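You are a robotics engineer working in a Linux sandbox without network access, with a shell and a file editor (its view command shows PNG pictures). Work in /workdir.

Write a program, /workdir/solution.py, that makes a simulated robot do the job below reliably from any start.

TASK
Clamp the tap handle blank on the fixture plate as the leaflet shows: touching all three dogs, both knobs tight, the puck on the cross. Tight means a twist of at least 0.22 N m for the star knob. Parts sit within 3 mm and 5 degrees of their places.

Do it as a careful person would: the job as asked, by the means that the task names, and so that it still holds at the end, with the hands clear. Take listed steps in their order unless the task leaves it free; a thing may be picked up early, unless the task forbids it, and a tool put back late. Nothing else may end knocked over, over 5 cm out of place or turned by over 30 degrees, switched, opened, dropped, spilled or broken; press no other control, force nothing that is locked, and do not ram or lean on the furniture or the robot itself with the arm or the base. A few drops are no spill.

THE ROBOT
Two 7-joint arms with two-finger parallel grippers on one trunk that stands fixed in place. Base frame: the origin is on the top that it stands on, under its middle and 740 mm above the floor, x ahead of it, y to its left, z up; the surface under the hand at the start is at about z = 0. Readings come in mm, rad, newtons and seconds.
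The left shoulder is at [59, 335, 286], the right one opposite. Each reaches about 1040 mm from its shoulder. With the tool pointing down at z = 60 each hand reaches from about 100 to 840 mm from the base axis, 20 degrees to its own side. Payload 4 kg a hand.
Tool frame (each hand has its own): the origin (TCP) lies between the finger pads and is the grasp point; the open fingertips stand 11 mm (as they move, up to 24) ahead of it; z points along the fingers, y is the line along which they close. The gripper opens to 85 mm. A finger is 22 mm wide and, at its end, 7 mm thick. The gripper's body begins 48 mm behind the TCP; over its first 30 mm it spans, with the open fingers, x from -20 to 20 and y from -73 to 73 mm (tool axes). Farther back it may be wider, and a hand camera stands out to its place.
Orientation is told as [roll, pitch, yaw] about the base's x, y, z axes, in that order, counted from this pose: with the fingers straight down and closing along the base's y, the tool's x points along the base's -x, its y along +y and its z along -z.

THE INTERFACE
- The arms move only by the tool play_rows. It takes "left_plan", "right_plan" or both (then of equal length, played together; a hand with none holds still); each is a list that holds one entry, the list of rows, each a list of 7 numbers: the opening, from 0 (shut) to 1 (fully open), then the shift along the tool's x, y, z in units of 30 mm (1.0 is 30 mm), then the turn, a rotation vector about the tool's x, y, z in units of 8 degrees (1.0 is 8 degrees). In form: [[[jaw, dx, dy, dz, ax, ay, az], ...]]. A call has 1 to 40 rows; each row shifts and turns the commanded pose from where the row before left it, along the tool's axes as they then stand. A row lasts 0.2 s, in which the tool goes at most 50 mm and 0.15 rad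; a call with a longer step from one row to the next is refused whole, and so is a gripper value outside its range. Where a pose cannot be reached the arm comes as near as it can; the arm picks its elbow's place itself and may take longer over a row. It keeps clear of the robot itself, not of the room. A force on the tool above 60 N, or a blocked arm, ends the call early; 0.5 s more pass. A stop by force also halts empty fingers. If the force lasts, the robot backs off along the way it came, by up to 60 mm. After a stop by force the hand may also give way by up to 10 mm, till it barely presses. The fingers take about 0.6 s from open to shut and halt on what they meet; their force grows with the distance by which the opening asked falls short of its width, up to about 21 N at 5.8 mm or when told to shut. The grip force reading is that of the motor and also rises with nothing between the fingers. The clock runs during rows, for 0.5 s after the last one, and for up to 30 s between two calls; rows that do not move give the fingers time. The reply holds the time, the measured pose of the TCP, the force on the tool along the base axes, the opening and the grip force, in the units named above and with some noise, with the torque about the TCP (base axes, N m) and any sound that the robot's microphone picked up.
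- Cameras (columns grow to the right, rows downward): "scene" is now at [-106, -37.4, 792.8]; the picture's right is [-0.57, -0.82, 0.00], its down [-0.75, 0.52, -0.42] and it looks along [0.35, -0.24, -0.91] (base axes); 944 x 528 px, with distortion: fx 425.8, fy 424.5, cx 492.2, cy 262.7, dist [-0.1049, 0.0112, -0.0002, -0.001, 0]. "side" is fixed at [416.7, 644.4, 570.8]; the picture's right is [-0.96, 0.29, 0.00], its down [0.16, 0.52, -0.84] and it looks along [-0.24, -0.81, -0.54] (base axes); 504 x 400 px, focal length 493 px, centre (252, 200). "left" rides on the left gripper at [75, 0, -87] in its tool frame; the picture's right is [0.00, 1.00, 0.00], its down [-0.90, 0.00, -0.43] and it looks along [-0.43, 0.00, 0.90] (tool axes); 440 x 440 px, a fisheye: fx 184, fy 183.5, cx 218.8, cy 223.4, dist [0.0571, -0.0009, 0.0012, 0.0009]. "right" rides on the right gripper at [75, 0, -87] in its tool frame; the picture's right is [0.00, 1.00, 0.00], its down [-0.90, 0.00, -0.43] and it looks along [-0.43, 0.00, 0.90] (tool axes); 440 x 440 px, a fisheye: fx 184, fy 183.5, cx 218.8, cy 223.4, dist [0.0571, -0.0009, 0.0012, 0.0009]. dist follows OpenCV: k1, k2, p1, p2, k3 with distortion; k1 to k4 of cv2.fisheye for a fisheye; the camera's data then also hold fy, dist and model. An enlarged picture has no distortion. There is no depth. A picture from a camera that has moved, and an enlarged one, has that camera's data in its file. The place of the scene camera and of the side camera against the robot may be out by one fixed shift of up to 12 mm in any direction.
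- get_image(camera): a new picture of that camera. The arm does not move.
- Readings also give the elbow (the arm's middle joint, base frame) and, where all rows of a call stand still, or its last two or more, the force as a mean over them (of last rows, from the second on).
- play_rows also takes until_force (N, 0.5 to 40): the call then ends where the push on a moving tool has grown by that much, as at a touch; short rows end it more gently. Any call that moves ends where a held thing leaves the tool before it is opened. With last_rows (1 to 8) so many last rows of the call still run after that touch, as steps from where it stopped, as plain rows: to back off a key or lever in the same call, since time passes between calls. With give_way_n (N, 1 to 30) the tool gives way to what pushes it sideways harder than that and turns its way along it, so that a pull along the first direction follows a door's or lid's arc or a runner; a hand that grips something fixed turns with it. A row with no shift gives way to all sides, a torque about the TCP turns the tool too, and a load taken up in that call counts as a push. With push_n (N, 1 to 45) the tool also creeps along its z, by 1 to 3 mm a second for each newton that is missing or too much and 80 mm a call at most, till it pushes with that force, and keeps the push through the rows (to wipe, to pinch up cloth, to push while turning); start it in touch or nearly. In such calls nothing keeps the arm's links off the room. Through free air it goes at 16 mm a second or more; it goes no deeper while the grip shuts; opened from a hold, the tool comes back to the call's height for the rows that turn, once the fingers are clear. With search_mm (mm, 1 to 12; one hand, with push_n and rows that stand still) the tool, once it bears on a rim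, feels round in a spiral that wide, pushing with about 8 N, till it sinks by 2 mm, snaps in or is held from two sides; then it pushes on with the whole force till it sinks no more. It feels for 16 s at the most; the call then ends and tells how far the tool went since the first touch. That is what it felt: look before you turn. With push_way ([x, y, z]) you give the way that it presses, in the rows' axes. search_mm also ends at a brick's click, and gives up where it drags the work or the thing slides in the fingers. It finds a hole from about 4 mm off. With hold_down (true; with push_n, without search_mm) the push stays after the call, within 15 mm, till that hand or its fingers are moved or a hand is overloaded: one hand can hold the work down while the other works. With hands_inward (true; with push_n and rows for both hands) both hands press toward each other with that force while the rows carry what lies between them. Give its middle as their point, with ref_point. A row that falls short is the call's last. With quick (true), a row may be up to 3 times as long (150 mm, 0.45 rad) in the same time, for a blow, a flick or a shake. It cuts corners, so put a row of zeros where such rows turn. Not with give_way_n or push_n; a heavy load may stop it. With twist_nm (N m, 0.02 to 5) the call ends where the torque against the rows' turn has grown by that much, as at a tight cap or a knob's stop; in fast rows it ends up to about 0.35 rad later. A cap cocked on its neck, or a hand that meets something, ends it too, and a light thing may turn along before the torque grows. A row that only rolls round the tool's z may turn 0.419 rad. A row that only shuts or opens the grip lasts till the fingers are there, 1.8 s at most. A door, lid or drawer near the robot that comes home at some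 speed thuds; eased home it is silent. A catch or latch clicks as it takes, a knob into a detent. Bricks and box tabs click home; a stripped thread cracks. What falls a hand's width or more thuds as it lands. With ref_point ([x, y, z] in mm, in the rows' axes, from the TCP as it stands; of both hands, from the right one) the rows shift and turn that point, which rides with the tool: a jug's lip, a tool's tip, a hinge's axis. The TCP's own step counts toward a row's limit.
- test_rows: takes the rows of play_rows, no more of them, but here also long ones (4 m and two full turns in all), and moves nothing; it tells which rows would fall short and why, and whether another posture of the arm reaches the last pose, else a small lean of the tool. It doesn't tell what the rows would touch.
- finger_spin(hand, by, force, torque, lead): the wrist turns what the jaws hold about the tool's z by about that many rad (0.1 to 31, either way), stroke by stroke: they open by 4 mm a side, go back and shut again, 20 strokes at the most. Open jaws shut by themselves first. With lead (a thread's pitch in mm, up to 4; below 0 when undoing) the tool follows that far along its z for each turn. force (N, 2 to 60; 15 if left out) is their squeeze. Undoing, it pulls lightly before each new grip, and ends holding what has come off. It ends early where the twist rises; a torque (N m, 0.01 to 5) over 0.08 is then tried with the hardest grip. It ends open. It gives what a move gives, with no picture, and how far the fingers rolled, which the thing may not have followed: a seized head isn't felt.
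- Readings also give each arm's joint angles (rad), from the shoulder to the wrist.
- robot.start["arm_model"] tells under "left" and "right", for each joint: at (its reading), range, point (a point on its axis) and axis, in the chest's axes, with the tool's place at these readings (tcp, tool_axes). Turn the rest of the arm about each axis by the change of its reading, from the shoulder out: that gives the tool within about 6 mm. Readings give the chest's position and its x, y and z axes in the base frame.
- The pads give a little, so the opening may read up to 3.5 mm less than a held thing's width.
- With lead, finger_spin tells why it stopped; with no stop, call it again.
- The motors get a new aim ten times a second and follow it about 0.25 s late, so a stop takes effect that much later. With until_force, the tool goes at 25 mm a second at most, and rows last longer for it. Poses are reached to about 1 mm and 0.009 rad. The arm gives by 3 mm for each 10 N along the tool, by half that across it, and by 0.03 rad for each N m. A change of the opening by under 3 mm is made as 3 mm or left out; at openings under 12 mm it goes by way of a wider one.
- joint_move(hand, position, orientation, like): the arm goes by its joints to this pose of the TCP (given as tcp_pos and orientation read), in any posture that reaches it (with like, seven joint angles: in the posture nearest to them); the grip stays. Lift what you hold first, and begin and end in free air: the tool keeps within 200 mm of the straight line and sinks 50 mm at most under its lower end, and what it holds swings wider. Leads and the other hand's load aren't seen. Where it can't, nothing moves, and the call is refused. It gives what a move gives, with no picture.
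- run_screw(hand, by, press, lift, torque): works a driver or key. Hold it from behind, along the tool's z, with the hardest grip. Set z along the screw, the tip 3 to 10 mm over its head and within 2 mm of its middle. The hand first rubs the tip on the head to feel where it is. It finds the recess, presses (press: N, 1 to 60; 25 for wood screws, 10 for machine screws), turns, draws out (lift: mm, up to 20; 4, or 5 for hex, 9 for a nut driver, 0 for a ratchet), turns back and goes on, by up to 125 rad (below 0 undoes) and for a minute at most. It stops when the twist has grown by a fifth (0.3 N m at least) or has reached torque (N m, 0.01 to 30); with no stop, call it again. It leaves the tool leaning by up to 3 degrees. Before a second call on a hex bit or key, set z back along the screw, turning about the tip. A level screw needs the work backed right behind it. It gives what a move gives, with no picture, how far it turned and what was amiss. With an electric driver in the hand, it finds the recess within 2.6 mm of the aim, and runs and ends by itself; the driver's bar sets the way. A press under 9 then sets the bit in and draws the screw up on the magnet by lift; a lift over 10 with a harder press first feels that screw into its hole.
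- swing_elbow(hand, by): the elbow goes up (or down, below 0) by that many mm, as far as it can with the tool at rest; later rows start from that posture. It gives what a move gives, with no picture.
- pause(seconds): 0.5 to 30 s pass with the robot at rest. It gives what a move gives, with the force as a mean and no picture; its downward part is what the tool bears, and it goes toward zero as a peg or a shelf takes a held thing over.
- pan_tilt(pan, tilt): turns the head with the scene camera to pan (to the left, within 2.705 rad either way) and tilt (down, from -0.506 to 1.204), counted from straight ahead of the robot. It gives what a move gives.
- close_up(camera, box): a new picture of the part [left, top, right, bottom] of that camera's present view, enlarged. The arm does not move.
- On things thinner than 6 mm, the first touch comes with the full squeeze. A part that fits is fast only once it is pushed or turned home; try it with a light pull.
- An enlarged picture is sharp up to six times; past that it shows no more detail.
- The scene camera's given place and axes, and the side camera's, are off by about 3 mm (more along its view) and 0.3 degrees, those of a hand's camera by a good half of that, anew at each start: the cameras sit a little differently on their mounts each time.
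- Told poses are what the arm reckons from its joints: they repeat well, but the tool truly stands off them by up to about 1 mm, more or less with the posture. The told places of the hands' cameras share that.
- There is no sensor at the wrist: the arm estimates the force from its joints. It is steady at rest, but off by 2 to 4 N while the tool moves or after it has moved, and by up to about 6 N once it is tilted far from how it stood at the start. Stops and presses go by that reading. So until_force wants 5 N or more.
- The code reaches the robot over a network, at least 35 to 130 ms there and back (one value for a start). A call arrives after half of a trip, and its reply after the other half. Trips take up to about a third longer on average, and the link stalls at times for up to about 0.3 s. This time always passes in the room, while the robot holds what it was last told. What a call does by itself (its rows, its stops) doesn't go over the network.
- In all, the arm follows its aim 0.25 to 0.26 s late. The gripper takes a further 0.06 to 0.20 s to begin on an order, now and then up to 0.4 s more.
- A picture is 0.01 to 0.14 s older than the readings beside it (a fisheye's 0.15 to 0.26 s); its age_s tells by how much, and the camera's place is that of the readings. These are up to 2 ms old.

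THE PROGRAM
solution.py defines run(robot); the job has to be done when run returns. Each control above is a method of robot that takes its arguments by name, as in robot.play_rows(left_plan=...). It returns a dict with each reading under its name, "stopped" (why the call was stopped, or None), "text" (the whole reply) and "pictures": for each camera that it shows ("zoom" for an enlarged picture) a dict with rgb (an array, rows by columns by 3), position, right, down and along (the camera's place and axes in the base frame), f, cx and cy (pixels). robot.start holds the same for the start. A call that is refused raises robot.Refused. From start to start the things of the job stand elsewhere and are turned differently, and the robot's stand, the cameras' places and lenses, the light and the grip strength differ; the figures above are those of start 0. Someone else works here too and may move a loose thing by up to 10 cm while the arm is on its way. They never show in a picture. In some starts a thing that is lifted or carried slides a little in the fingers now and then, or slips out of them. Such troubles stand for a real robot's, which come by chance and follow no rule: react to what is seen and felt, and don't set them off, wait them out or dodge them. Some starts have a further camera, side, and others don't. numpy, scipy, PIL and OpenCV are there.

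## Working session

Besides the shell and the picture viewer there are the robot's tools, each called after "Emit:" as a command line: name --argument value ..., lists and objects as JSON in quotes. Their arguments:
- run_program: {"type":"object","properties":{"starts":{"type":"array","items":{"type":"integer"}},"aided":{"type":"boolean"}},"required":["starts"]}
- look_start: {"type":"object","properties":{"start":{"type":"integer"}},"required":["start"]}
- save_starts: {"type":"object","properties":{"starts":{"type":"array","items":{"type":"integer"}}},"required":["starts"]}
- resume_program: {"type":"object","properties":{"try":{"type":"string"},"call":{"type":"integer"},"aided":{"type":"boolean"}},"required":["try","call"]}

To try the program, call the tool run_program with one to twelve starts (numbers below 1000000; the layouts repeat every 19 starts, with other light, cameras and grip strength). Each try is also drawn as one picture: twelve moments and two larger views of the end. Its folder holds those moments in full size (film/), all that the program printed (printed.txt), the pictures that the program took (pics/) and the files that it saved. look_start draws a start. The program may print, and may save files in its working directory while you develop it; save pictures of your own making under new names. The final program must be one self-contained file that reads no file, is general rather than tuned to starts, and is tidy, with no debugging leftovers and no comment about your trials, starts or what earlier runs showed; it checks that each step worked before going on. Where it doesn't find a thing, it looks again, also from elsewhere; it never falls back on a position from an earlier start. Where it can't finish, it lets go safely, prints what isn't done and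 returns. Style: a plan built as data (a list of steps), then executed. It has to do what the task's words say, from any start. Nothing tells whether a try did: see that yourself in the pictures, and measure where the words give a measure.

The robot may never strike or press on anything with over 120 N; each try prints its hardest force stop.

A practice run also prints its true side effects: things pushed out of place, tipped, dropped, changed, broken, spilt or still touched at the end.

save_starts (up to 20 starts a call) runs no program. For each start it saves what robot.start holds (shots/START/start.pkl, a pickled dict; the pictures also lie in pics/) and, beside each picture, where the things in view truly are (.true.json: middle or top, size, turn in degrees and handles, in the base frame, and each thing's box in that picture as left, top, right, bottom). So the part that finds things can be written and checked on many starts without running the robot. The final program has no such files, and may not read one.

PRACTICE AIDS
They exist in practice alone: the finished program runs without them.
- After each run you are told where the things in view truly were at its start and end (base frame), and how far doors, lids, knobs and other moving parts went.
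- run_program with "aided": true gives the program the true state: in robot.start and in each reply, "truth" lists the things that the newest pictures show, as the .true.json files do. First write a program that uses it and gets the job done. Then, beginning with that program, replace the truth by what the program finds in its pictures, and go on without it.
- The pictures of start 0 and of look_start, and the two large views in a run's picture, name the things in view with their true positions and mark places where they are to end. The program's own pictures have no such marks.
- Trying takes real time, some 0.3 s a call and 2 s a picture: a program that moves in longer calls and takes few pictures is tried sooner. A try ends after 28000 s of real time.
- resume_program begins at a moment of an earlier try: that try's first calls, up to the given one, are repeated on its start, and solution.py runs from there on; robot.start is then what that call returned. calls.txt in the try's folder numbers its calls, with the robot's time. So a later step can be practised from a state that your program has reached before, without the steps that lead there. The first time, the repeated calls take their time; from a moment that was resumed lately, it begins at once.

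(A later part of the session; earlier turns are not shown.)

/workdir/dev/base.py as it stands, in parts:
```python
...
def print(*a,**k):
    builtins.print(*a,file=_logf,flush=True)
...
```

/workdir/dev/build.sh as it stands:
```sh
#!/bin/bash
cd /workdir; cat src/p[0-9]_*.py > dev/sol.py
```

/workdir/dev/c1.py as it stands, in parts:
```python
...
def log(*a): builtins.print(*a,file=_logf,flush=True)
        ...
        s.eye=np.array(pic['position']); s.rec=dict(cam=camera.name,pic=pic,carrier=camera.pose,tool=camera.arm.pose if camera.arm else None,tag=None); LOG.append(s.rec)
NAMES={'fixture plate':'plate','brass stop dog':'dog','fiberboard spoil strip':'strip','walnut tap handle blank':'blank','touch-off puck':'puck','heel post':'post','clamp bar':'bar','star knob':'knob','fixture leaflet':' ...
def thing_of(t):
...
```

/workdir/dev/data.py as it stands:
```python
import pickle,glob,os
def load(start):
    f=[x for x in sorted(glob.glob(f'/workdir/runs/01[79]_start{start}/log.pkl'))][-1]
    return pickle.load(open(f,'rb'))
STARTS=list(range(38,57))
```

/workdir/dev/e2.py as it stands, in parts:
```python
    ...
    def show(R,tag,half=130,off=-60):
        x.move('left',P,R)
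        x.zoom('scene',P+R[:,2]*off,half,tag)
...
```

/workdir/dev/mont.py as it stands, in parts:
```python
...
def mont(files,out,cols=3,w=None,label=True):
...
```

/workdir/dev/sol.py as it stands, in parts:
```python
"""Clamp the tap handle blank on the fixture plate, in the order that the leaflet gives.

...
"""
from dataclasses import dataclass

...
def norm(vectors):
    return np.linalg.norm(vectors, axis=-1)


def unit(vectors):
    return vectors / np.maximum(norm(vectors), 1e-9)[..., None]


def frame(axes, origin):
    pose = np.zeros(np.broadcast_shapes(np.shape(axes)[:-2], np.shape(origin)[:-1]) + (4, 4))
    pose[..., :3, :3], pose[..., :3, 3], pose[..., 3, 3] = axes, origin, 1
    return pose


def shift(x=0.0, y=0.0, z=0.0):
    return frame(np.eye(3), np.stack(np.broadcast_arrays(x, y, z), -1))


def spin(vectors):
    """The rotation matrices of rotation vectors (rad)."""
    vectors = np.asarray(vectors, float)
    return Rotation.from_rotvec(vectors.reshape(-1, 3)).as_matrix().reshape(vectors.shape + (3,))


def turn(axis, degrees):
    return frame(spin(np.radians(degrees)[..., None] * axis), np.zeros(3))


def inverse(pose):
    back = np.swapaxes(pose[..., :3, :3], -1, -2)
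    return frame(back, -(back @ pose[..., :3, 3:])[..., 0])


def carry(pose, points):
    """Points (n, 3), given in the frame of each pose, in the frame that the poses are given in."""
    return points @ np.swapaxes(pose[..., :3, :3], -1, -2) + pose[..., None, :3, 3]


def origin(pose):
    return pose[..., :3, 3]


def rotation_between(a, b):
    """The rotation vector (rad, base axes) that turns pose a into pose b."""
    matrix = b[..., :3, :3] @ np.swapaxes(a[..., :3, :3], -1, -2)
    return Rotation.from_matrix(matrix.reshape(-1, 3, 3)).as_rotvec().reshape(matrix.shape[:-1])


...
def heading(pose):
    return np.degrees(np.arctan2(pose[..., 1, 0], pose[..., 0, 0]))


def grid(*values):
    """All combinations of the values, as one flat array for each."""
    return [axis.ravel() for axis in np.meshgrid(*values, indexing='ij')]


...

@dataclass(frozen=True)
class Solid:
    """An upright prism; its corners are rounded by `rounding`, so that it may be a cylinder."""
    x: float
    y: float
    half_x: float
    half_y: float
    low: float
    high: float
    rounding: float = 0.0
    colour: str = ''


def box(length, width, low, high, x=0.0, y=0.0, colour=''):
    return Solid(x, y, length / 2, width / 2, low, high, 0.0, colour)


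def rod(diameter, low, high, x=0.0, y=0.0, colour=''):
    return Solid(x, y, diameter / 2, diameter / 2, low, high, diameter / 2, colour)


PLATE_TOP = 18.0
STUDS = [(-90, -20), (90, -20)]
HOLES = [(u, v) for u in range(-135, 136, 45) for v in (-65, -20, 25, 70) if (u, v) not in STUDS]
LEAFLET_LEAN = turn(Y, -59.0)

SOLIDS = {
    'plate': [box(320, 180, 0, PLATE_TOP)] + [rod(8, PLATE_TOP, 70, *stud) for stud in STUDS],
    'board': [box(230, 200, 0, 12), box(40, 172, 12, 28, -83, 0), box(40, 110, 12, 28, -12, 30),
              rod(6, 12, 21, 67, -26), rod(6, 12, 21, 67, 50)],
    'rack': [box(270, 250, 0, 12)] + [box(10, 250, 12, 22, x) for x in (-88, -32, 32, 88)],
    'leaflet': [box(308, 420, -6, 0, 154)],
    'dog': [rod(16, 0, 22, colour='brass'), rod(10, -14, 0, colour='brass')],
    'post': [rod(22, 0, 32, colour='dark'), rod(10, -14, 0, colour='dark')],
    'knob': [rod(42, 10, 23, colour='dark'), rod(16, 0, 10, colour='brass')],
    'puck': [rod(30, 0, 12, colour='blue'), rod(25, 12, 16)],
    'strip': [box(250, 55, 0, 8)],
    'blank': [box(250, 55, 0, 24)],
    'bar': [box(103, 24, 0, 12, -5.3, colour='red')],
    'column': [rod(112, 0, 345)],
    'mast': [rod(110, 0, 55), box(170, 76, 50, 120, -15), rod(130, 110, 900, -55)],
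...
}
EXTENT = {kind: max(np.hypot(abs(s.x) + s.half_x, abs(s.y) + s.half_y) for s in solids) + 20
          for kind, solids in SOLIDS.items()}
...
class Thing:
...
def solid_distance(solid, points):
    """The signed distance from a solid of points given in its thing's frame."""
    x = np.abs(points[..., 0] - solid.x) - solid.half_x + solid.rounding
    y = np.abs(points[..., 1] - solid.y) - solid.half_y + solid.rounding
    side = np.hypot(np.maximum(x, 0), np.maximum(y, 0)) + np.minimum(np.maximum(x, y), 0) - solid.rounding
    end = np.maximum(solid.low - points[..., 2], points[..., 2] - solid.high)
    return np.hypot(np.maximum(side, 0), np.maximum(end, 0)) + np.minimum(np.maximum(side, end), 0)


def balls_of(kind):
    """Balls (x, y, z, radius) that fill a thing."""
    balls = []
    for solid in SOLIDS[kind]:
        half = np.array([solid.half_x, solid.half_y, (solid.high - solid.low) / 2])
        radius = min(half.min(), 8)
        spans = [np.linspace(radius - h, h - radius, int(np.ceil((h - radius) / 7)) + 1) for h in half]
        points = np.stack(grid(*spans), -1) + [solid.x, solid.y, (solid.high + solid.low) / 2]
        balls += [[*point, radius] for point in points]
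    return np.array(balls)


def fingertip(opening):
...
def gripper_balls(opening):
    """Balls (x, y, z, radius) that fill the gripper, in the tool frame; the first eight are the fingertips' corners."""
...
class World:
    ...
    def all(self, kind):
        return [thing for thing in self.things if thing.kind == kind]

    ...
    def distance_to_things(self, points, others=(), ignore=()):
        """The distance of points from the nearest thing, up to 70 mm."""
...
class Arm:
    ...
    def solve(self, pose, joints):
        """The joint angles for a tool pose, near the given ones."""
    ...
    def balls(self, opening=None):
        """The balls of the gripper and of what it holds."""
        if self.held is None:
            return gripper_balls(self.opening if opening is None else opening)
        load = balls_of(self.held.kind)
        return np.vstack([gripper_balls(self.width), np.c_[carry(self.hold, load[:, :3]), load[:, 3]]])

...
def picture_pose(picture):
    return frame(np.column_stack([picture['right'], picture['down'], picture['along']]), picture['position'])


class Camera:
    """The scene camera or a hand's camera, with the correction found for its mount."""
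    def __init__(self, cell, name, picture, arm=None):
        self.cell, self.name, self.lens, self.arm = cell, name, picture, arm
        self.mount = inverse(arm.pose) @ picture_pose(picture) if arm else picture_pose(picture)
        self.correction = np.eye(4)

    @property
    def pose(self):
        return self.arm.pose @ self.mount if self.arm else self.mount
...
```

View /tmp/a.png

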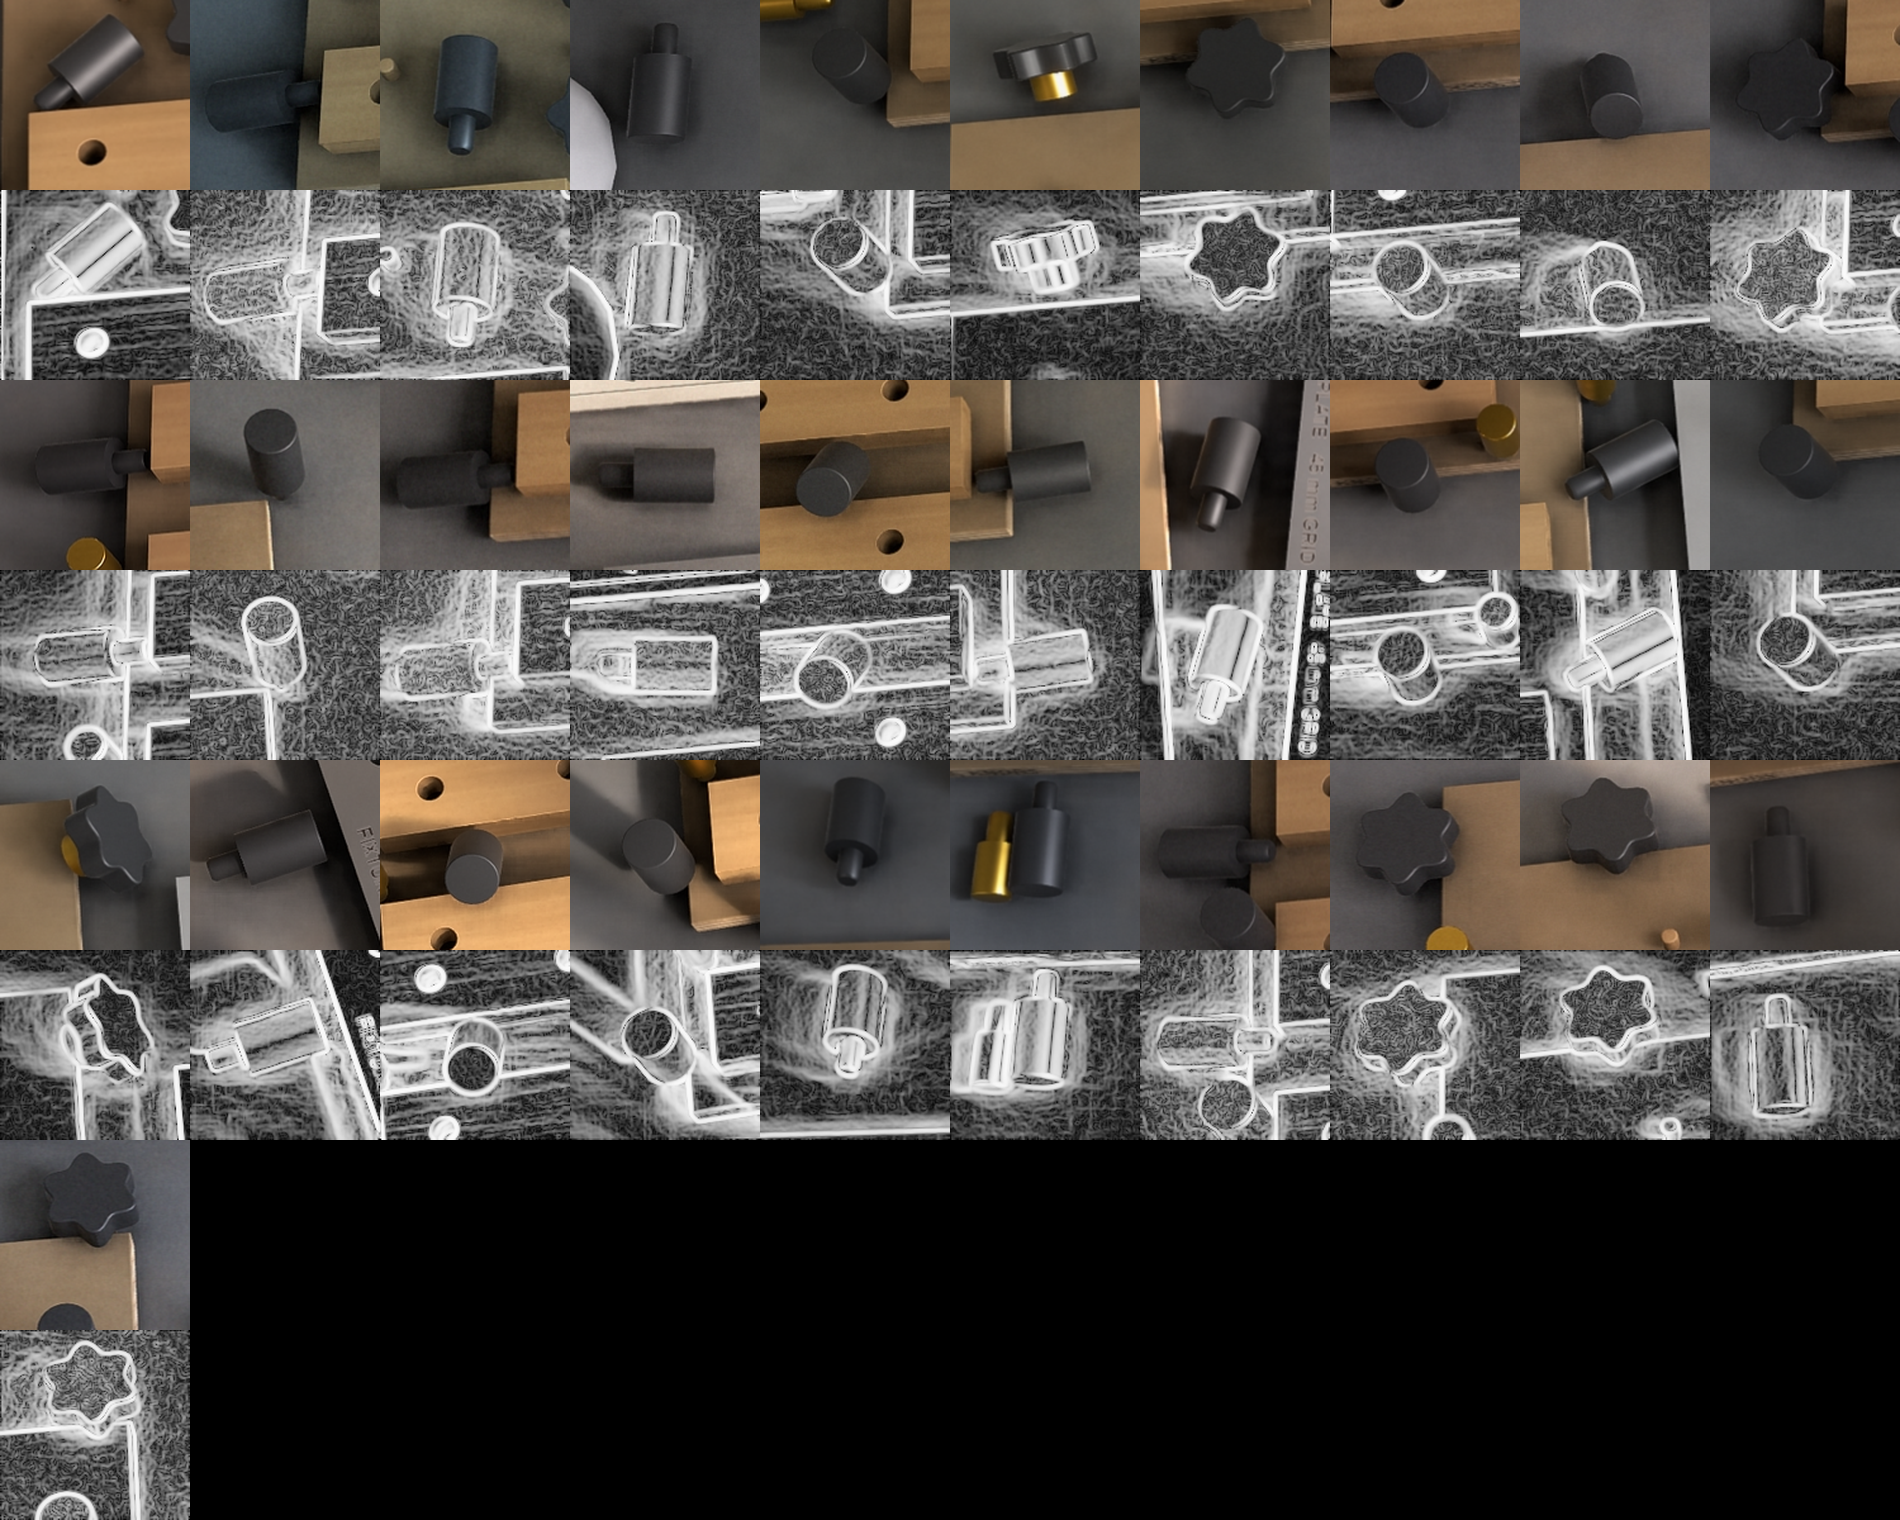

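```bash
cd /workdir/src && python3 - <<'E'
s=open('p2_shapes.py').read()
a=s.index("@dataclass(frozen=True)"); b=s.index("EXTENT =")
s=s[:a]+'''@dataclass(frozen=True)
class Solid:
    """An upright prism: a box or, if round, a cylinder, which may have lobes. A box may slope down to its nose."""
    x: float
    y: float
    half_x: float
    half_y: float
    low: float
    high: float
    round: bool = False
    colour: str = ''
    lobe_depth: float = 0.0
    nose: tuple = (0.0, 0.0)  # length and drop of the slope


def box(length, width, low, high, x=0.0, y=0.0, **looks):
    return Solid(x, y, length / 2, width / 2, low, high, **looks)


def rod(diameter, low, high, x=0.0, y=0.0, **looks):
    return Solid(x, y, diameter / 2, diameter / 2, low, high, True, **looks)


def circle(diameter, x, y, z, lobe_depth=0.0):
    around = np.linspace(0, 2 * np.pi, 49)
    radius = diameter / 2 - lobe_depth * np.sin(3 * around) ** 2
    return np.c_[x + radius * np.cos(around), y + radius * np.sin(around), np.full(49, z)]


PLATE_TOP = 18.0
STUDS = [(-90, -20), (90, -20)]
HOLES = [(u, v) for u in range(-135, 136, 45) for v in (-65, -20, 25, 70) if (u, v) not in STUDS]
LEAFLET_LEAN = turn(Y, -59.0)

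SOLIDS = {
    'plate': [box(320, 180, 0, PLATE_TOP)] + [rod(8, PLATE_TOP, 70, *stud) for stud in STUDS],
    'board': [box(230, 200, 0, 12, colour='wood'), box(40, 172, 12, 28, -83, 0), box(40, 110, 12, 28, -12, 30),
              rod(6, 12, 21, 67, -26), rod(6, 12, 21, 67, 50)],
    'leaflet': [box(308, 420, -2, 0, 154)],
    'dog': [rod(16, 0, 22, colour='brass'), rod(10, -14, 0, colour='brass')],
    'post': [rod(22, 0, 32, colour='grey'), rod(10, -14, 0, colour='grey')],
    'knob': [rod(42, 11, 23, colour='grey', lobe_depth=4.8), rod(16, 0, 11)],
    'puck': [rod(30, 0, 12, colour='blue'), rod(25, 12, 16)],
    'strip': [box(250, 55, 0, 8, colour='wood')],
    'blank': [box(250, 55, 0, 24, colour='wood')],
    'bar': [box(103, 24, 0, 12, -5.3, colour='red', nose=(17, 7))],
    'column': [rod(112, 0, 345)],
    'mast': [rod(110, 0, 55), box(170, 76, 50, 120, -15), rod(130, 110, 900, -55)],
    'link': [rod(112, -56, 56)],
}
MARKS = {  # lines that show on a thing's upper side
    'plate': [circle(10.5, *hole, PLATE_TOP) for hole in HOLES],
    'blank': [circle(diameter, 0, 0, 24) for diameter in (40, 44)],
    'bar': [circle(9.5, 0, 0, 12), np.array([[29.2, -12, 12], [29.2, 12, 12]])],
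}
'''+s[b:]
s=s.replace('''    x = np.abs(points[..., 0] - solid.x) - solid.half_x + solid.rounding
    y = np.abs(points[..., 1] - solid.y) - solid.half_y + solid.rounding
    side = np.hypot(np.maximum(x, 0), np.maximum(y, 0)) + np.minimum(np.maximum(x, y), 0) - solid.rounding
    end = np.maximum(solid.low - points[..., 2], points[..., 2] - solid.high)
    return np.hypot(np.maximum(side, 0), np.maximum(end, 0)) + np.minimum(np.maximum(side, end), 0)
''','''    def outside(a, b):
        return np.sqrt(np.maximum(a, 0) ** 2 + np.maximum(b, 0) ** 2) + np.minimum(np.maximum(a, b), 0)

    x, y, z = points[..., 0] - solid.x, points[..., 1] - solid.y, points[..., 2]
    if solid.round:
        side = np.sqrt(x * x + y * y) - solid.half_x
    else:
        side = outside(np.abs(x) - solid.half_x, np.abs(y) - solid.half_y)
    return outside(side, np.maximum(solid.low - z, z - solid.high))
''')
s=s.replace("def balls_of(kind):","@functools.cache\ndef balls_of(kind):")
s=s.replace('''        points = np.stack(grid(*spans), -1) + [solid.x, solid.y, (solid.high + solid.low) / 2]
        balls += [[*point, radius] for point in points]
''','''        points = np.stack(grid(*spans), -1)
        if solid.round:
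            points[:, :2] = unit(points[:, :2]) * np.abs(points[:, :2]).max(1, keepdims=True)
        balls += [[*point, radius] for point in points + [solid.x, solid.y, (solid.high + solid.low) / 2]]
''')
open('p2_shapes.py','w').write(s)
s=open('p1_geometry.py').read()
s=s.replace("from dataclasses","import functools\nfrom dataclasses")
open('p1_geometry.py','w').write(s)
E
cat > p5_vision.py <<'E'
# ---------------------------------------------------------------- finding things by their edges

COLOURS = {  # how well a pixel's log(red/green) and log(green/blue) fit a material, from 0 to 1
    'brass': lambda rg, gb: np.clip((gb - 0.5) / 0.25, 0, 1),
    'grey': lambda rg, gb: np.clip((0.42 - np.abs(rg + gb)) / 0.15, 0, 1),
    'blue': lambda rg, gb: np.clip((-rg - gb - 0.2) / 0.2, 0, 1),
    'red': lambda rg, gb: np.clip((rg - 0.6) / 0.2, 0, 1),
    'wood': lambda rg, gb: np.clip((rg + gb - 0.2) / 0.2, 0, 1),
}
DIRECTIONS = 12


class View:
    """An enlarged picture, reduced to its sharp edges and its colours."""

    def __init__(self, camera, picture):
        self.camera, self.told = camera, picture_pose(picture)
        self.focal, self.middle = picture['f'], np.array([picture['cx'], picture['cy']])
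        self.rgb = picture['rgb']
        self.size = np.array(self.rgb.shape[1::-1])
        self.hidden = np.zeros(self.rgb.shape[:2], np.uint8)
        logs = np.log(cv2.GaussianBlur(self.rgb.astype(np.float32), (0, 0), 0.8) + 15)
        across, down = cv2.Sobel(logs, -1, 1, 0), cv2.Sobel(logs, -1, 0, 1)
        xx, xy, yy = (cv2.transform(a * b, np.ones((1, 3))) for a, b in ((across, across), (across, down), (down, down)))
        self.normal = 0.5 * np.arctan2(2 * xy, xx - yy)
        slope = np.sqrt(xx + yy)
        rows, columns = np.indices(slope.shape, np.float32)
        cos, sin = np.cos(self.normal), np.sin(self.normal)
        far_back, back, ahead, far_ahead = (
            cv2.remap(slope, columns + step * cos, rows + step * sin, cv2.INTER_LINEAR, borderMode=cv2.BORDER_REPLICATE)
            for step in (-3, -1, 1, 3))
        self.offset = (ahead - back) / np.maximum(2 * (2 * slope - ahead - back), 1e-6)
        noise = np.percentile(slope[::3, ::3], 30)
        crest = np.maximum(slope - (far_back + far_ahead) / 2 - 0.7 * noise, 0) * (np.abs(self.offset) < 0.7)
        self.strength = crest / (crest + 1.5 * noise + 0.01)

    @property
    def pose(self):
        return self.told @ self.camera.correction

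    @property
    def eye(self):
        return origin(self.pose)

    def project(self, points):
        local = carry(inverse(self.pose), points)
        return self.middle + self.focal * local[..., :2] / np.maximum(local[..., 2:], 1)

    def rays(self, pixels):
        return np.c_[(pixels - self.middle) / self.focal, np.ones(len(pixels))] @ self.pose[:3, :3].T

    def onto_level(self, rays, height):
        return self.eye[:2] + rays[:, :2] * (height - self.eye[2]) / np.minimum(rays[:, 2:], -0.05)

    def cover(self, balls):
        """Marks what the balls (base frame) hide."""
        depth = carry(inverse(self.pose), balls[:, :3])[:, 2]
        for pixel, radius, z in zip(self.project(balls[:, :3]), balls[:, 3], depth):
            if z > radius + 10:
                cv2.circle(self.hidden, tuple(map(int, pixel)), int(self.focal * (radius + 1) / z), 1, -1)

    def index(self, pixels):
        column, row = np.moveaxis(np.clip(np.rint(pixels), 0, self.size - 1).astype(int), -1, 0)
        return row, column

    def shows(self, points):
        pixels = self.project(points)
        return ((pixels > 2) & (pixels < self.size - 3)).all(-1) & (self.hidden[self.index(pixels)] == 0)

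    def colour_fit(self, colour, points):
        logs = np.log(self.rgb[self.index(self.project(points))] + 8.0) - self.camera.cast
        return COLOURS[colour](logs[..., 0] - logs[..., 1], logs[..., 1] - logs[..., 2])

    def edge_maps(self, corner, shape, cell, height):
        """The edges as seen on a level grid, one map for each direction, each edge spread by a cell."""
        rows, columns = np.nonzero((self.strength > 0.15) & (self.hidden == 0))
        pixels, normal = np.c_[columns, rows], self.normal[rows, columns]
        places = self.onto_level(self.rays(pixels), height)
        cells = np.rint((places - corner) / cell).astype(int)
        inside = ((cells >= 0) & (cells < shape)).all(1)
        along = self.onto_level(self.rays((pixels + np.c_[-np.sin(normal), np.cos(normal)])[inside]), height)
        maps = np.zeros((DIRECTIONS, *shape), np.float32)
        np.maximum.at(maps, (direction_of(along - places[inside]), *cells[inside].T), self.strength[rows, columns][inside])
        maps = np.maximum(maps, 0.8 * np.maximum(np.roll(maps, 1, 0), np.roll(maps, -1, 0)))
        maps = np.array([0.3 * layer + 0.7 * cv2.dilate(layer, np.ones((3, 3))) for layer in maps])
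        return maps - 0.6 * maps.mean(0)

    def match(self, points, tangents, reach):
        """For model edges: their normals, how far along these the picture's edges lie, and how good these are."""
        sight = points - self.eye
        normals = unit(np.cross(sight, tangents))
        pixels = self.project(points)
        along = unit(self.project(points + 0.1 * tangents) - pixels)
        across = along[:, ::-1] * [1, -1]
        per_mm = ((self.project(points + 0.1 * normals) - pixels) * across).sum(1)[:, None] / 0.1
        steps = np.linspace(-2, 2, int(np.clip(5 * reach * np.median(np.abs(per_mm)), 7, 61)) | 1) * reach
        index = self.index(pixels[:, None] + (steps * per_mm)[..., None] * across[:, None])
        normal = np.stack([np.cos(self.normal[index]), np.sin(self.normal[index])], -1)
        found = np.stack(index[::-1], -1) + np.clip(self.offset[index], -1, 1)[..., None] * normal
        gaps = ((found - pixels[:, None]) * across[:, None]).sum(-1) / per_mm
        quality = self.strength[index] * (normal * across[:, None]).sum(-1) ** 12 * np.exp(-0.5 * (gaps / reach) ** 2)
        best = np.arange(len(points)), quality.argmax(1)
        return normals, gaps[best], quality[best]


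def direction_of(vectors):
    return np.rint(np.arctan2(vectors[:, 1], vectors[:, 0]) / np.pi * DIRECTIONS).astype(int) % DIRECTIONS


@functools.cache
def rims_of(solid):
    """The closed upper and lower outline of a solid."""
    if solid.round:
        upper = circle(2 * solid.half_x, solid.x, solid.y, solid.high, solid.lobe_depth)
    else:
        x, y, (nose, drop) = solid.half_x, solid.half_y, solid.nose
        side = [(-x, y, 0), (x - nose, y, 0), (x, y, -drop)] if nose else [(-x, y, 0), (x, y, 0)]
        upper = np.array([*(np.array(side) * [1, -1, 1]), *side[::-1], (-x, -y, 0)]) + [solid.x, solid.y, solid.high]
    return upper, upper * [1, 1, 0] + solid.low * Z


def outline(kind, pose, eye, spacing):
    """Evenly spread points on the edges of a thing that show from the eye, and the edges' directions there."""
    eye = carry(inverse(pose), eye[None])[0]
    starts, ends = [], []
    for solid in SOLIDS[kind]:
        upper, lower = rims_of(solid)
        sides = np.diff(lower, axis=0)
        facing = (eye[0] - lower[:-1, 0]) * sides[:, 1] > (eye[1] - lower[:-1, 1]) * sides[:, 0]
        corners = (facing != np.roll(facing, 1)) | (facing & (not solid.round))
        for a, b, shown in ((upper, upper[1:], facing | (eye[2] > solid.high)),
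                            (lower, lower[1:], facing | (eye[2] < solid.low)), (upper, lower[:-1], corners)):
            starts.append(a[:-1][shown])
            ends.append(b[shown])
    for line in MARKS.get(kind, ()):
        if eye[2] > line[0, 2]:
            starts.append(line[:-1])
            ends.append(line[1:])
    starts, edges = np.vstack(starts), np.vstack(ends) - np.vstack(starts)
    lengths = norm(np.cross(edges, unit(eye - starts))) + 1e-6
    total = np.cumsum(lengths)
    marks = np.arange(spacing / 2, total[-1], spacing)
    which = np.searchsorted(total, marks)
    points = starts[which] + edges[which] * (1 - (total[which] - marks) / lengths[which])[:, None]
    sight = sight_lines(points, eye)
    shown = np.min([solid_distance(solid, sight).min(1) for solid in SOLIDS[kind]], 0) > -0.3
    return carry(pose, points[shown]), unit(edges[which][shown]) @ pose[:3, :3].T


def sight_lines(points, eye):
    return points[:, None] + unit(eye - points)[:, None] * np.array([1.5, 3, 6, 10, 15, 21, 28, 36, 46, 58])[:, None]


@functools.cache
def skin_of(kind):
    """A kind's colour, and points inside the solids that have it."""
    solids = [solid for solid in SOLIDS[kind] if solid.colour]
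    points = [(0.7 * rim[:-1:max(1, len(rim) // 6)] + 0.3 * np.array([s.x, s.y, (s.low + s.high) / 2]))
              for s in solids for rim in rims_of(s)]
    return (solids[0].colour, np.vstack(points)) if solids else (None, None)


def search(kind, views, rests, low, high, heights, cell, count):
    """The likeliest poses of a kind with its middle between the places low and high and at one of the heights."""
    height, middle = np.mean(heights), Thing(kind, np.eye(4)).centre
    border = int((EXTENT[kind] * (2 if kind == 'leaflet' else 1) + np.ptp(heights)) / cell) + 4
    inner = np.ceil((high - low) / cell).astype(int) + 1
    corner, shape = low - border * cell, inner + 2 * border
    colour, skin = skin_of(kind)
    level = np.stack([*grid(*(corner[i] + cell * np.arange(shape[i]) for i in range(2))), np.full(shape.prod(), height)], -1)
    layers = [[*view.edge_maps(corner, shape, cell, height),
               (view.colour_fit(colour, level) - 1).reshape(shape).astype(np.float32) if colour else None]
              for view in views]
    centre = np.r_[(low + high) / 2, height]
    slack = int(np.ptp(heights) / 2 / cell) + 1
    found = []
    for rest in rests:
        pose = shift(*centre) @ rest @ shift(*-middle)
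        totals = np.zeros((len(heights), *inner), np.float32)
        for view, maps in zip(views, layers):
            points, tangents = outline(kind, pose, view.eye, max(2.5 * cell, EXTENT[kind] / 12))
            places = view.onto_level(points - view.eye, height)
            directions = direction_of(view.onto_level(points + 0.1 * tangents - view.eye, height) - places)
            parts = [(places, directions, 1 / (len(places) + 6))]
            if colour:
                parts.append((view.onto_level(carry(pose, skin) - view.eye, height), [DIRECTIONS] * len(skin), 0.4 / len(skin)))
            score = 0
            for places, channels, weight in parts:
                cells = np.clip(np.rint((places - centre[:2]) / cell).astype(int) + border - slack, 0, 2 * (border - slack))
                total = np.zeros(inner + 2 * slack, np.float32)
                for channel, (i, j) in zip(channels, cells.tolist()):
                    total += maps[channel][i:i + len(total), j:j + total.shape[1]]
                score = score + weight * total
            slant = (centre - view.eye)[:2] / (view.eye[2] - height)
            for total, z in zip(totals, heights):
                i, j = np.clip(np.rint(slant * (z - height) / cell).astype(int) + slack, 0, 2 * slack)
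                total += score[i:i + inner[0], j:j + inner[1]]
        best = totals.max(0)
        for _ in range(min(count, 4)):
            i, j = np.unravel_index(best.argmax(), best.shape)
            place = np.r_[low + cell * np.array([i, j]), heights[totals[:, i, j].argmax()]]
            found.append((best[i, j] / len(views), shift(*(place - centre)) @ pose))
            near = int(12 / cell)
            best[max(0, i - near):i + near, max(0, j - near):j + near] = -9
    return sorted(found, key=lambda item: -item[0])


def evidence(thing, view, world, reach):
    """The thing's edges that the view can show, matched with the picture's; and the share of all edges that they are."""
    points, tangents = outline(thing.kind, thing.pose, view.eye, np.clip(EXTENT[thing.kind] / 35, 1, 4))
    shown = view.shows(points)
    if world:
        shown &= world.distance_to_things(sight_lines(points, view.eye), ignore=[thing]).min(1) > -1
    if not shown.any():
        return points[:0], points[:0], points[:0, 0], points[:0, 0], 0.0
    return points[shown], *view.match(points[shown], tangents[shown], reach), shown.mean()


def support(thing, views, world=None):
    """How well the views bear a thing's pose out (0 to 1), and the share of its edges that they can show."""
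    matches = [evidence(thing, view, world, 0.25 + 0.7 * norm(thing.centre - view.eye) / view.focal) for view in views]
    quality = np.concatenate([match[3] for match in matches])
    score = quality.sum() / (len(quality) + 10)
    colour, skin = skin_of(thing.kind)
    if colour:
        points = carry(thing.pose, skin)
        fits = np.concatenate([view.colour_fit(colour, points)[view.shows(points)] for view in views])
        score *= min(1, 0.3 + 1.4 * fits.mean()) if len(fits) else 1
    return score, max(match[4] for match in matches)


ANY_WAY = np.eye(6)
LEVEL = np.eye(6)[[0, 1, 2, 5]]
SLIDING = np.eye(6)[[0, 1, 5]]


def fit(thing, views, freedom, world=None, reaches=(2.0, 1.4, 1.0, 0.7, 0.5, 0.4)):
    """Moves a thing within its freedom (rows of shifts and turns) until its edges lie on those of the views."""
    for reach in reaches:
        points, normals, gaps, quality = (np.concatenate(parts) for parts in
                                          zip(*(evidence(thing, view, world, reach)[:4] for view in views)))
        jacobian = np.c_[normals, np.cross(points - thing.centre, normals) / 20] @ freedom.T
        step = robust_step(jacobian, gaps, quality, reach, 0.15 * np.eye(len(freedom))) @ freedom
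        thing.pose = shift(*(thing.centre + step[:3])) @ frame(spin(step[3:] / 20), np.zeros(3)) @ shift(*-thing.centre) @ thing.pose
    return thing


def robust_step(jacobian, gaps, quality, reach, damping, pull=0.0):
    weights = quality
    for _ in range(3):
        step = np.linalg.solve(jacobian.T * weights @ jacobian + damping, jacobian.T * weights @ gaps + pull)
        weights = quality / (1 + ((gaps - jacobian @ step) / (0.5 * reach)) ** 2)
    return step


def calibrate(plate, views, world=None):
    """Finds the plate's place together with how the cameras of the views sit on their mounts."""
    cameras = list(dict.fromkeys(view.camera for view in views))
    prior = np.concatenate([[0, 0, 0]] + [camera.stiffness for camera in cameras])
    for reach in (1.5, 1.0, 0.7, 0.5, 0.4, 0.4):
        jacobians, gaps, weights = [], [], []
        for view in views:
            points, normals, gap, quality, _ = evidence(plate, view, world, reach)
            jacobian = np.zeros((len(points), len(prior)))
            jacobian[:, :3] = np.c_[normals, np.cross(points - plate.centre, normals)] @ SLIDING.T
            first, axes = 3 + 6 * cameras.index(view.camera), view.pose[:3, :3]
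            jacobian[:, first:first + 6] = -np.c_[normals @ axes, np.cross(points - view.eye, normals) @ axes]
            jacobians.append(jacobian)
            gaps.append(gap)
            weights.append(quality)
        state = np.concatenate([[0, 0, 0]] + [np.r_[origin(camera.correction), rotation_between(np.eye(4), camera.correction)]
                                              for camera in cameras])
        step = robust_step(np.vstack(jacobians), np.concatenate(gaps), np.concatenate(weights), reach,
                           np.diag(prior + 1e-3), -prior * state)
        plate.pose = shift(*step[:2]) @ plate.pose @ turn(Z, np.degrees(step[2]))
        for camera, change in zip(cameras, step[3:].reshape(-1, 6)):
            camera.correction = camera.correction @ frame(spin(change[3:]), change[:3])


E
python3 - <<'E'
s=open('p4_camera.py').read()
s=s.replace("""        self.correction = np.eye(4)
""","""        self.correction = np.eye(4)
        self.stiffness = 3 / np.repeat([2.0, 0.003] if arm else [8.0, 0.005], 3) ** 2  # against shifts and turns
        self.cast = np.zeros(3)
""")
open('p4_camera.py','w').write(s)
E
cd ../dev; ./build.sh; cat > vt.py <<'E'
import sys,time
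from sol import *
import sol
from data import *
from mont import mont
np.set_printoptions(precision=2,suppress=True,linewidth=170)
NAMES={'fixture plate':'plate','brass stop dog':'dog','fiberboard spoil strip':'strip','walnut tap handle blank':'blank','touch-off puck':'puck','heel post':'post','clamp bar':'bar','star knob':'knob','fixture leaflet':'leaflet','pin board':'board','stock board':'rack'}
ZC=dict(dog=4,post=9,knob=11.5,puck=8,strip=4,blank=12)
def thing_of(t):
    k=NAMES[t['name']]; x,y,z=t['centre']; yaw=t['yaw']
    if k=='plate': return Thing(k,shift(x,y)@turn(Z,yaw))
    if k in('board','rack'): return Thing(k,shift(x,y)@turn(Z,yaw+90))
    if k=='leaflet': return Thing(k,shift(x,y)@turn(Z,yaw+90)@shift(-92)@LEAFLET_LEAN)
    if k=='bar': return Thing(k,shift(x,y,z-6)@turn(Z,yaw+90)@shift(5.3))
    return Thing(k,shift(x,y,z-ZC[k])@turn(Z,yaw))
class S:
    def __init__(s,start):
        s.d=load(start); s.cams={}; s.views=[]
        for r in s.d['log']:
            if r['tag']=='raw': continue
            if r['cam'] not in s.cams:
                c=Camera.__new__(Camera); c.correction=np.eye(4); c.cast=np.zeros(3); c.name=r['cam']
                c.stiffness=3/np.repeat([2.0,0.003] if r['cam']!='scene' else [8.0,0.005],3)**2; s.cams[r['cam']]=c
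        s.truth=[t for t in s.d['truth']]
    def view(s,r):
        if 'view' not in r:
            v=r['view']=View(s.cams[r['cam']],r['pic'])
            if r['tool'] is not None:
                b=gripper_balls(85); v.cover(np.c_[carry(r['tool'],b[:,:3]),b[:,3]])
        return r['view']
    def tag(s,tag,cam=None): return [s.view(r) for r in s.d['log'] if r['tag']==tag and cam in(None,r['cam'])]
    def near(s,t): return [s.view(r) for r in s.d['log'] if 'at' in r and norm(r['at'][:2]-t['centre'][:2])<3]
    def true(s,k): return [t for t in s.truth if NAMES[t['name']]==k]
def draw(view,things,scale=1,crop=None,base=None):
    im=cv2.resize(view.rgb if base is None else base,None,fx=scale,fy=scale,interpolation=cv2.INTER_CUBIC)
    for t in things:
        p,_=outline(t.kind,t.pose,view.eye,1.5 if EXTENT[t.kind]<80 else 3)
        for u in (view.project(p)+0.5)*scale-0.5:
            if np.abs(u).max()<1e4: cv2.circle(im,(int(round(u[0]*8)),int(round(u[1]*8))),6,(0,255,0),-1,cv2.LINE_AA,3)
    if crop:
        u=(view.project(things[0].centre[None])[0]+0.5)*scale
        im=cv2.getRectSubPix(im,(crop,crop),(float(u[0]),float(u[1])))
    return im
E
cat > t1.py <<'E'
from vt import *
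for st in STARTS:
    s=S(st); t0=time.time()
    wide=s.tag('wide'); t1=time.time()
    f=search('plate',wide,turn(Z,np.arange(0,360,3.)),np.array([120.,-450]),np.array([450.,350]),[9.0],3.0,1); t2=time.time()
    tiles=s.tag('tile'); t3=time.time()
    res=[]
    for sc,p in f[:1]:
      for flip in(0,180):
        th=fit(Thing('plate',p@turn(Z,flip)),tiles,LEVEL,None,(5,3,2,1.4,1,.7,.5)); res.append((support(th,tiles)[0],sc,th))
    res.sort(key=lambda r:-r[0]); t4=time.time()
    T=thing_of(s.true('plate')[0]); th=res[0][2]
    print(st,[np.round(r[:2],2).tolist() for r in res],origin(th.pose)-origin(T.pose),round((heading(th.pose)-heading(T.pose)+180)%360-180,1),np.diff([t0,t1,t2,t3,t4]))
E
python3 t1.py
```

```text
38 [[0.77, 0.52], [0.51, 0.52]] [ 6.06  3.09 10.23] 0.1 [0.08 0.33 0.33 0.23]
39 [[0.78, 0.55], [0.49, 0.55]] [-5.24  3.25  4.42] -0.3 [0.08 0.4  0.32 0.28]
40 [[0.79, 0.55], [0.49, 0.55]] [ 3.69 -1.65 12.53] 0.1 [0.04 0.37 0.29 0.31]
41 [[0.75, 0.56], [0.46, 0.56]] [ 6.56 -3.31  9.08] 0.0 [0.08 0.64 0.24 0.29]
42 [[0.73, 0.5], [0.44, 0.5]] [-5.8  -0.09 10.76] -0.3 [0.04 0.4  0.24 0.28]
43 [[0.76, 0.53], [0.45, 0.53]] [-1.14 -4.65 12.5 ] -0.0 [0.09 0.43 0.24 0.29]
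44 [[0.76, 0.45], [0.51, 0.45]] [-0.85  1.98 11.46] -0.3 [0.05 0.39 0.28 0.29]
45 [[0.65, 0.45], [0.42, 0.45]] [-2.58  4.07  4.9 ] 0.0 [0.04 0.35 0.22 0.26]
46 [[0.74, 0.45], [0.52, 0.45]] [-4.38  3.85 11.91] -0.1 [0.03 0.39 0.26 0.24]
47 [[0.68, 0.47], [0.41, 0.47]] [-3.39 -7.29  6.01] 0.3 [0.04 0.37 0.21 0.27]
48 [[0.69, 0.49], [0.44, 0.49]] [-3.59  5.82  7.9 ] 0.1 [0.06 0.42 0.29 0.23]
49 [[0.75, 0.53], [0.46, 0.53]] [ 0.17 -1.27  7.09] -0.1 [0.04 0.39 0.22 0.29]
50 [[0.77, 0.55], [0.48, 0.55]] [-1.03  7.08  8.26] 0.3 [0.03 0.36 0.24 0.27]
51 [[0.69, 0.5], [0.42, 0.5]] [-4.87 -1.41  4.25] 0.0 [0.04 0.37 0.24 0.47]
52 [[0.72, 0.54], [0.47, 0.54]] [4.93 0.31 5.96] 0.3 [0.07 0.39 0.22 0.23]
53 [[0.73, 0.55], [0.44, 0.55]] [-0.86  2.94  6.69] -0.0 [0.05 0.5  0.22 0.42]
54 [[0.66, 0.5], [0.41, 0.5]] [8.61 1.4  1.99] -0.3 [0.04 0.36 0.19 0.28]
55 [[0.72, 0.53], [0.52, 0.53]] [-4.24  9.47  9.54] 0.6 [0.06 0.4  0.26 0.29]
56 [[0.72, 0.53], [0.45, 0.53]] [ 7.14 -1.7  10.08] 0.1 [0.04 0.37 0.27 0.29]
```

```bash
cd /workdir/dev; cat > t2.py <<'E'
from vt import *
import pickle
out={}
for st in STARTS:
    s=S(st); T=thing_of(s.true('plate')[0]); o=[]
    for cam in('left','right'):
        vs=s.tag('calib',cam); th=Thing('plate',T.pose.copy())
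        fit(th,vs[:1],SLIDING,None,(4,3,2,1))
        for _ in range(2): calibrate(th,vs)
        c=s.cams[cam].correction
        g=np.concatenate([evidence(th,v,None,0.5)[2] for v in vs])
        o.append(f"{cam} {(origin(th.pose)-origin(T.pose))[:2]} {(heading(th.pose)-heading(T.pose)+180)%360-180:.2f} c {origin(c)} {np.degrees(rotation_between(np.eye(4),c))} s {support(th,vs)[0]:.2f} {np.median(np.abs(g)):.2f}")
    tiles=s.tag('tile'); t2=fit(Thing('plate',th.pose.copy()),tiles,LEVEL,None,(8,6,5,3,2,1.4,1,.7,.5))
    c=s.cams['scene']; c.correction=inverse(tiles[0].told)@th.pose@inverse(t2.pose)@tiles[0].told
    calibrate(th,tiles+s.tag('calib'))
    print(st,*o,'scene',tiles[0].told[:3,:3]@origin(c.correction),np.degrees(rotation_between(np.eye(4),c.correction)))
    out[st]=dict(plate=th.pose,cams={k:c.correction for k,c in s.cams.items()})
    if st==38: mont([draw(v,[th],2) for v in s.tag('calib','left')[:2]],'/tmp/a.png',2)
pickle.dump(out,open('calib.pkl','wb'))
E
python3 t2.py
```

```text
38 left [0.87 0.25] 0.40 c [ 1.37 -0.76  2.37] [0.02 0.05 0.01] s 0.67 0.29 right [0.31 0.71] 0.28 c [ 0.22 -1.37 -1.  ] [ 0.04 -0.02 -0.03] s 0.68 0.37 scene [-5.1  -3.03 -9.78] [-0.05 -0.02 -0.11]
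39 left [-0.49  1.35] 0.23 c [-0.03 -0.91 -1.65] [ 0.04 -0.    0.  ] s 0.67 0.30 right [ 0.32 -0.41] -0.13 c [0.31 2.12 0.84] [-0.08  0.01  0.  ] s 0.57 0.42 scene [ 3.75 -2.1  -5.34] [ 0.1   0.01 -0.2 ]
40 left [-0.44 -0.7 ] -0.02 c [ 0.21  0.72 -2.79] [-0.02 -0.02 -0.01] s 0.72 0.31 right [-0.8  -1.69] -0.18 c [ 0.04  1.2  -4.12] [-0.08  0.   -0.  ] s 0.66 0.36 scene [ -1.84   1.23 -11.56] [-0.15  0.06  0.15]
41 left [ 0.47 -0.55] -0.17 c [ 0.5  -1.26  2.49] [0.02 0.02 0.  ] s 0.72 0.26 right [-0.16 -1.43] -0.07 c [-1.29  0.39 -0.32] [-0.02 -0.03 -0.  ] s 0.53 0.47 scene [-4.3   3.14 -7.94] [-0.13  0.03  0.11]
42 left [0.01 0.01] 0.07 c [0.14 0.08 5.96] [-0.01  0.01  0.  ] s 0.62 0.38 right [ 0.07 -0.87] -0.02 c [ 0.41 -0.33 -1.76] [0.02 0.06 0.03] s 0.61 0.34 scene [  3.97   0.08 -12.17] [ 0.13  0.03 -0.22]
43 left [ 0.42 -0.21] -0.06 c [ 0.69 -0.07  3.06] [-0.01  0.03  0.01] s 0.56 0.37 right [ 0.51 -0.44] -0.28 c [-0.46  0.94  2.25] [-0.07 -0.02  0.01] s 0.66 0.39 scene [  1.64   4.19 -12.32] [ 0.01 -0.02  0.09]
44 left [-0.05  1.3 ] -0.50 c [-0.93 -0.13  2.21] [-0.03 -0.03 -0.01] s 0.49 0.46 right [-0.36  0.25] -0.57 c [1.03 1.77 0.08] [-0.07  0.04  0.  ] s 0.67 0.33 scene [ 2.95 -1.95 -9.85] [-0.17 -0.05  0.12]
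45 left [-0.14  1.75] -0.06 c [-0.94  0.19  0.54] [-0.02 -0.05 -0.02] s 0.56 0.41 right [0.35 0.17] -0.12 c [-0.19 -0.4  -1.32] [-0.02  0.01  0.02] s 0.66 0.37 scene [ 3.86 -2.03 -4.43] [-0.07  0.08  0.06]
46 left [-0.2   1.33] 0.05 c [-1.35 -0.83 -2.77] [ 0.05 -0.03 -0.01] s 0.67 0.26 right [-0.55  0.39] 0.25 c [ 0.58 -0.32  2.6 ] [0.04 0.03 0.01] s 0.66 0.37 scene [  3.27  -3.22 -11.78] [ 0.02 -0.04 -0.1 ]
47 left [ 1.28 -0.77] 0.28 c [ 0.05 -2.32 -0.11] [0.08 0.02 0.01] s 0.63 0.30 right [-1.3  -0.43] 0.01 c [-1.56 -0.33  2.35] [ 0.02 -0.05 -0.01] s 0.51 0.46 scene [ 2.62  6.43 -6.59] [ 0.07 -0.04  0.07]
48 left [ 1.12 -2.17] -0.31 c [ 0.61 -1.04  0.72] [0.03 0.01 0.  ] s 0.25 0.80 right [0.39 0.92] -0.30 c [-1.26  1.06  3.32] [-0.04 -0.02  0.01] s 0.58 0.42 scene [ 3.3 -3.  -8.5] [0.07 0.12 0.21]
49 left [ 0.28 -0.13] -0.21 c [ 1.29  1.28 -0.64] [-0.07  0.06  0.02] s 0.71 0.27 right [0.57 0.21] -0.06 c [0.77 0.83 2.62] [0.01 0.03 0.01] s 0.73 0.32 scene [-0.13  0.66 -6.95] [ 0.02 -0.04  0.06]
50 left [0.56 0.98] 0.09 c [ 0.1  -0.65 -0.59] [-0.    0.03  0.01] s 0.72 0.23 right [0.44 0.9 ] 0.23 c [0.34 0.38 1.47] [-0.04  0.03  0.01] s 0.61 0.36 scene [ 1.41 -6.13 -7.96] [-0.   -0.    0.12]
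51 left [-0.3   0.58] 0.26 c [ 0.19 -0.32  1.8 ] [-0.03  0.01  0.  ] s 0.63 0.36 right [-0.73  0.35] 0.10 c [-0.01 -0.34  0.43] [-0.04 -0.01 -0.02] s 0.53 0.48 scene [ 4.95  2.21 -3.79] [-0.08  0.03 -0.13]
52 left [0.15 0.12] 0.33 c [-1.    1.18 -0.76] [-0.04 -0.03 -0.01] s 0.71 0.28 right [0.61 0.27] 0.51 c [ 1.06 -0.73  2.23] [0.03 0.03 0.01] s 0.58 0.37 scene [-5.31  0.46 -6.73] [ 0.07  0.04 -0.08]
53 left [ 0.93 -0.14] 0.08 c [0.64 0.71 3.41] [-0.05  0.03  0.01] s 0.61 0.37 right [1.13 0.77] 0.02 c [ 1.59 -1.45 -1.35] [ 0.05  0.05 -0.03] s 0.65 0.35 scene [ 1.46 -3.06 -6.76] [ 0.03 -0.02  0.01]
54 left [0.31 1.22] 0.09 c [ 0.27 -0.39  1.84] [-0.03 -0.   -0.  ] s 0.72 0.20 right [ 0.5  -0.96] -0.20 c [-1.23 -0.03 -0.86] [-0.01 -0.02 -0.01] s 0.60 0.42 scene [-5.42  0.86 -0.48] [-0.22  0.11 -0.13]
55 left [-0.05  1.19] 0.36 c [-0.31  0.63 -1.6 ] [-0.04  0.    0.  ] s 0.66 0.31 right [-0.1   0.38] 0.53 c [0.57 0.12 1.96] [0.01 0.06 0.02] s 0.69 0.30 scene [ 4.8  -6.28 -9.84] [-0.01  0.19  0.04]
56 left [1.11 0.78] 0.28 c [-0.7   0.83  4.72] [-0.02 -0.   -0.  ] s 0.63 0.30 right [0.9  0.07] -0.15 c [ 0.41  0.85 -1.79] [-0.04  0.01  0.01] s 0.65 0.39 scene [-4.34  2.58 -9.15] [-0.12  0.04  0.06]
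```

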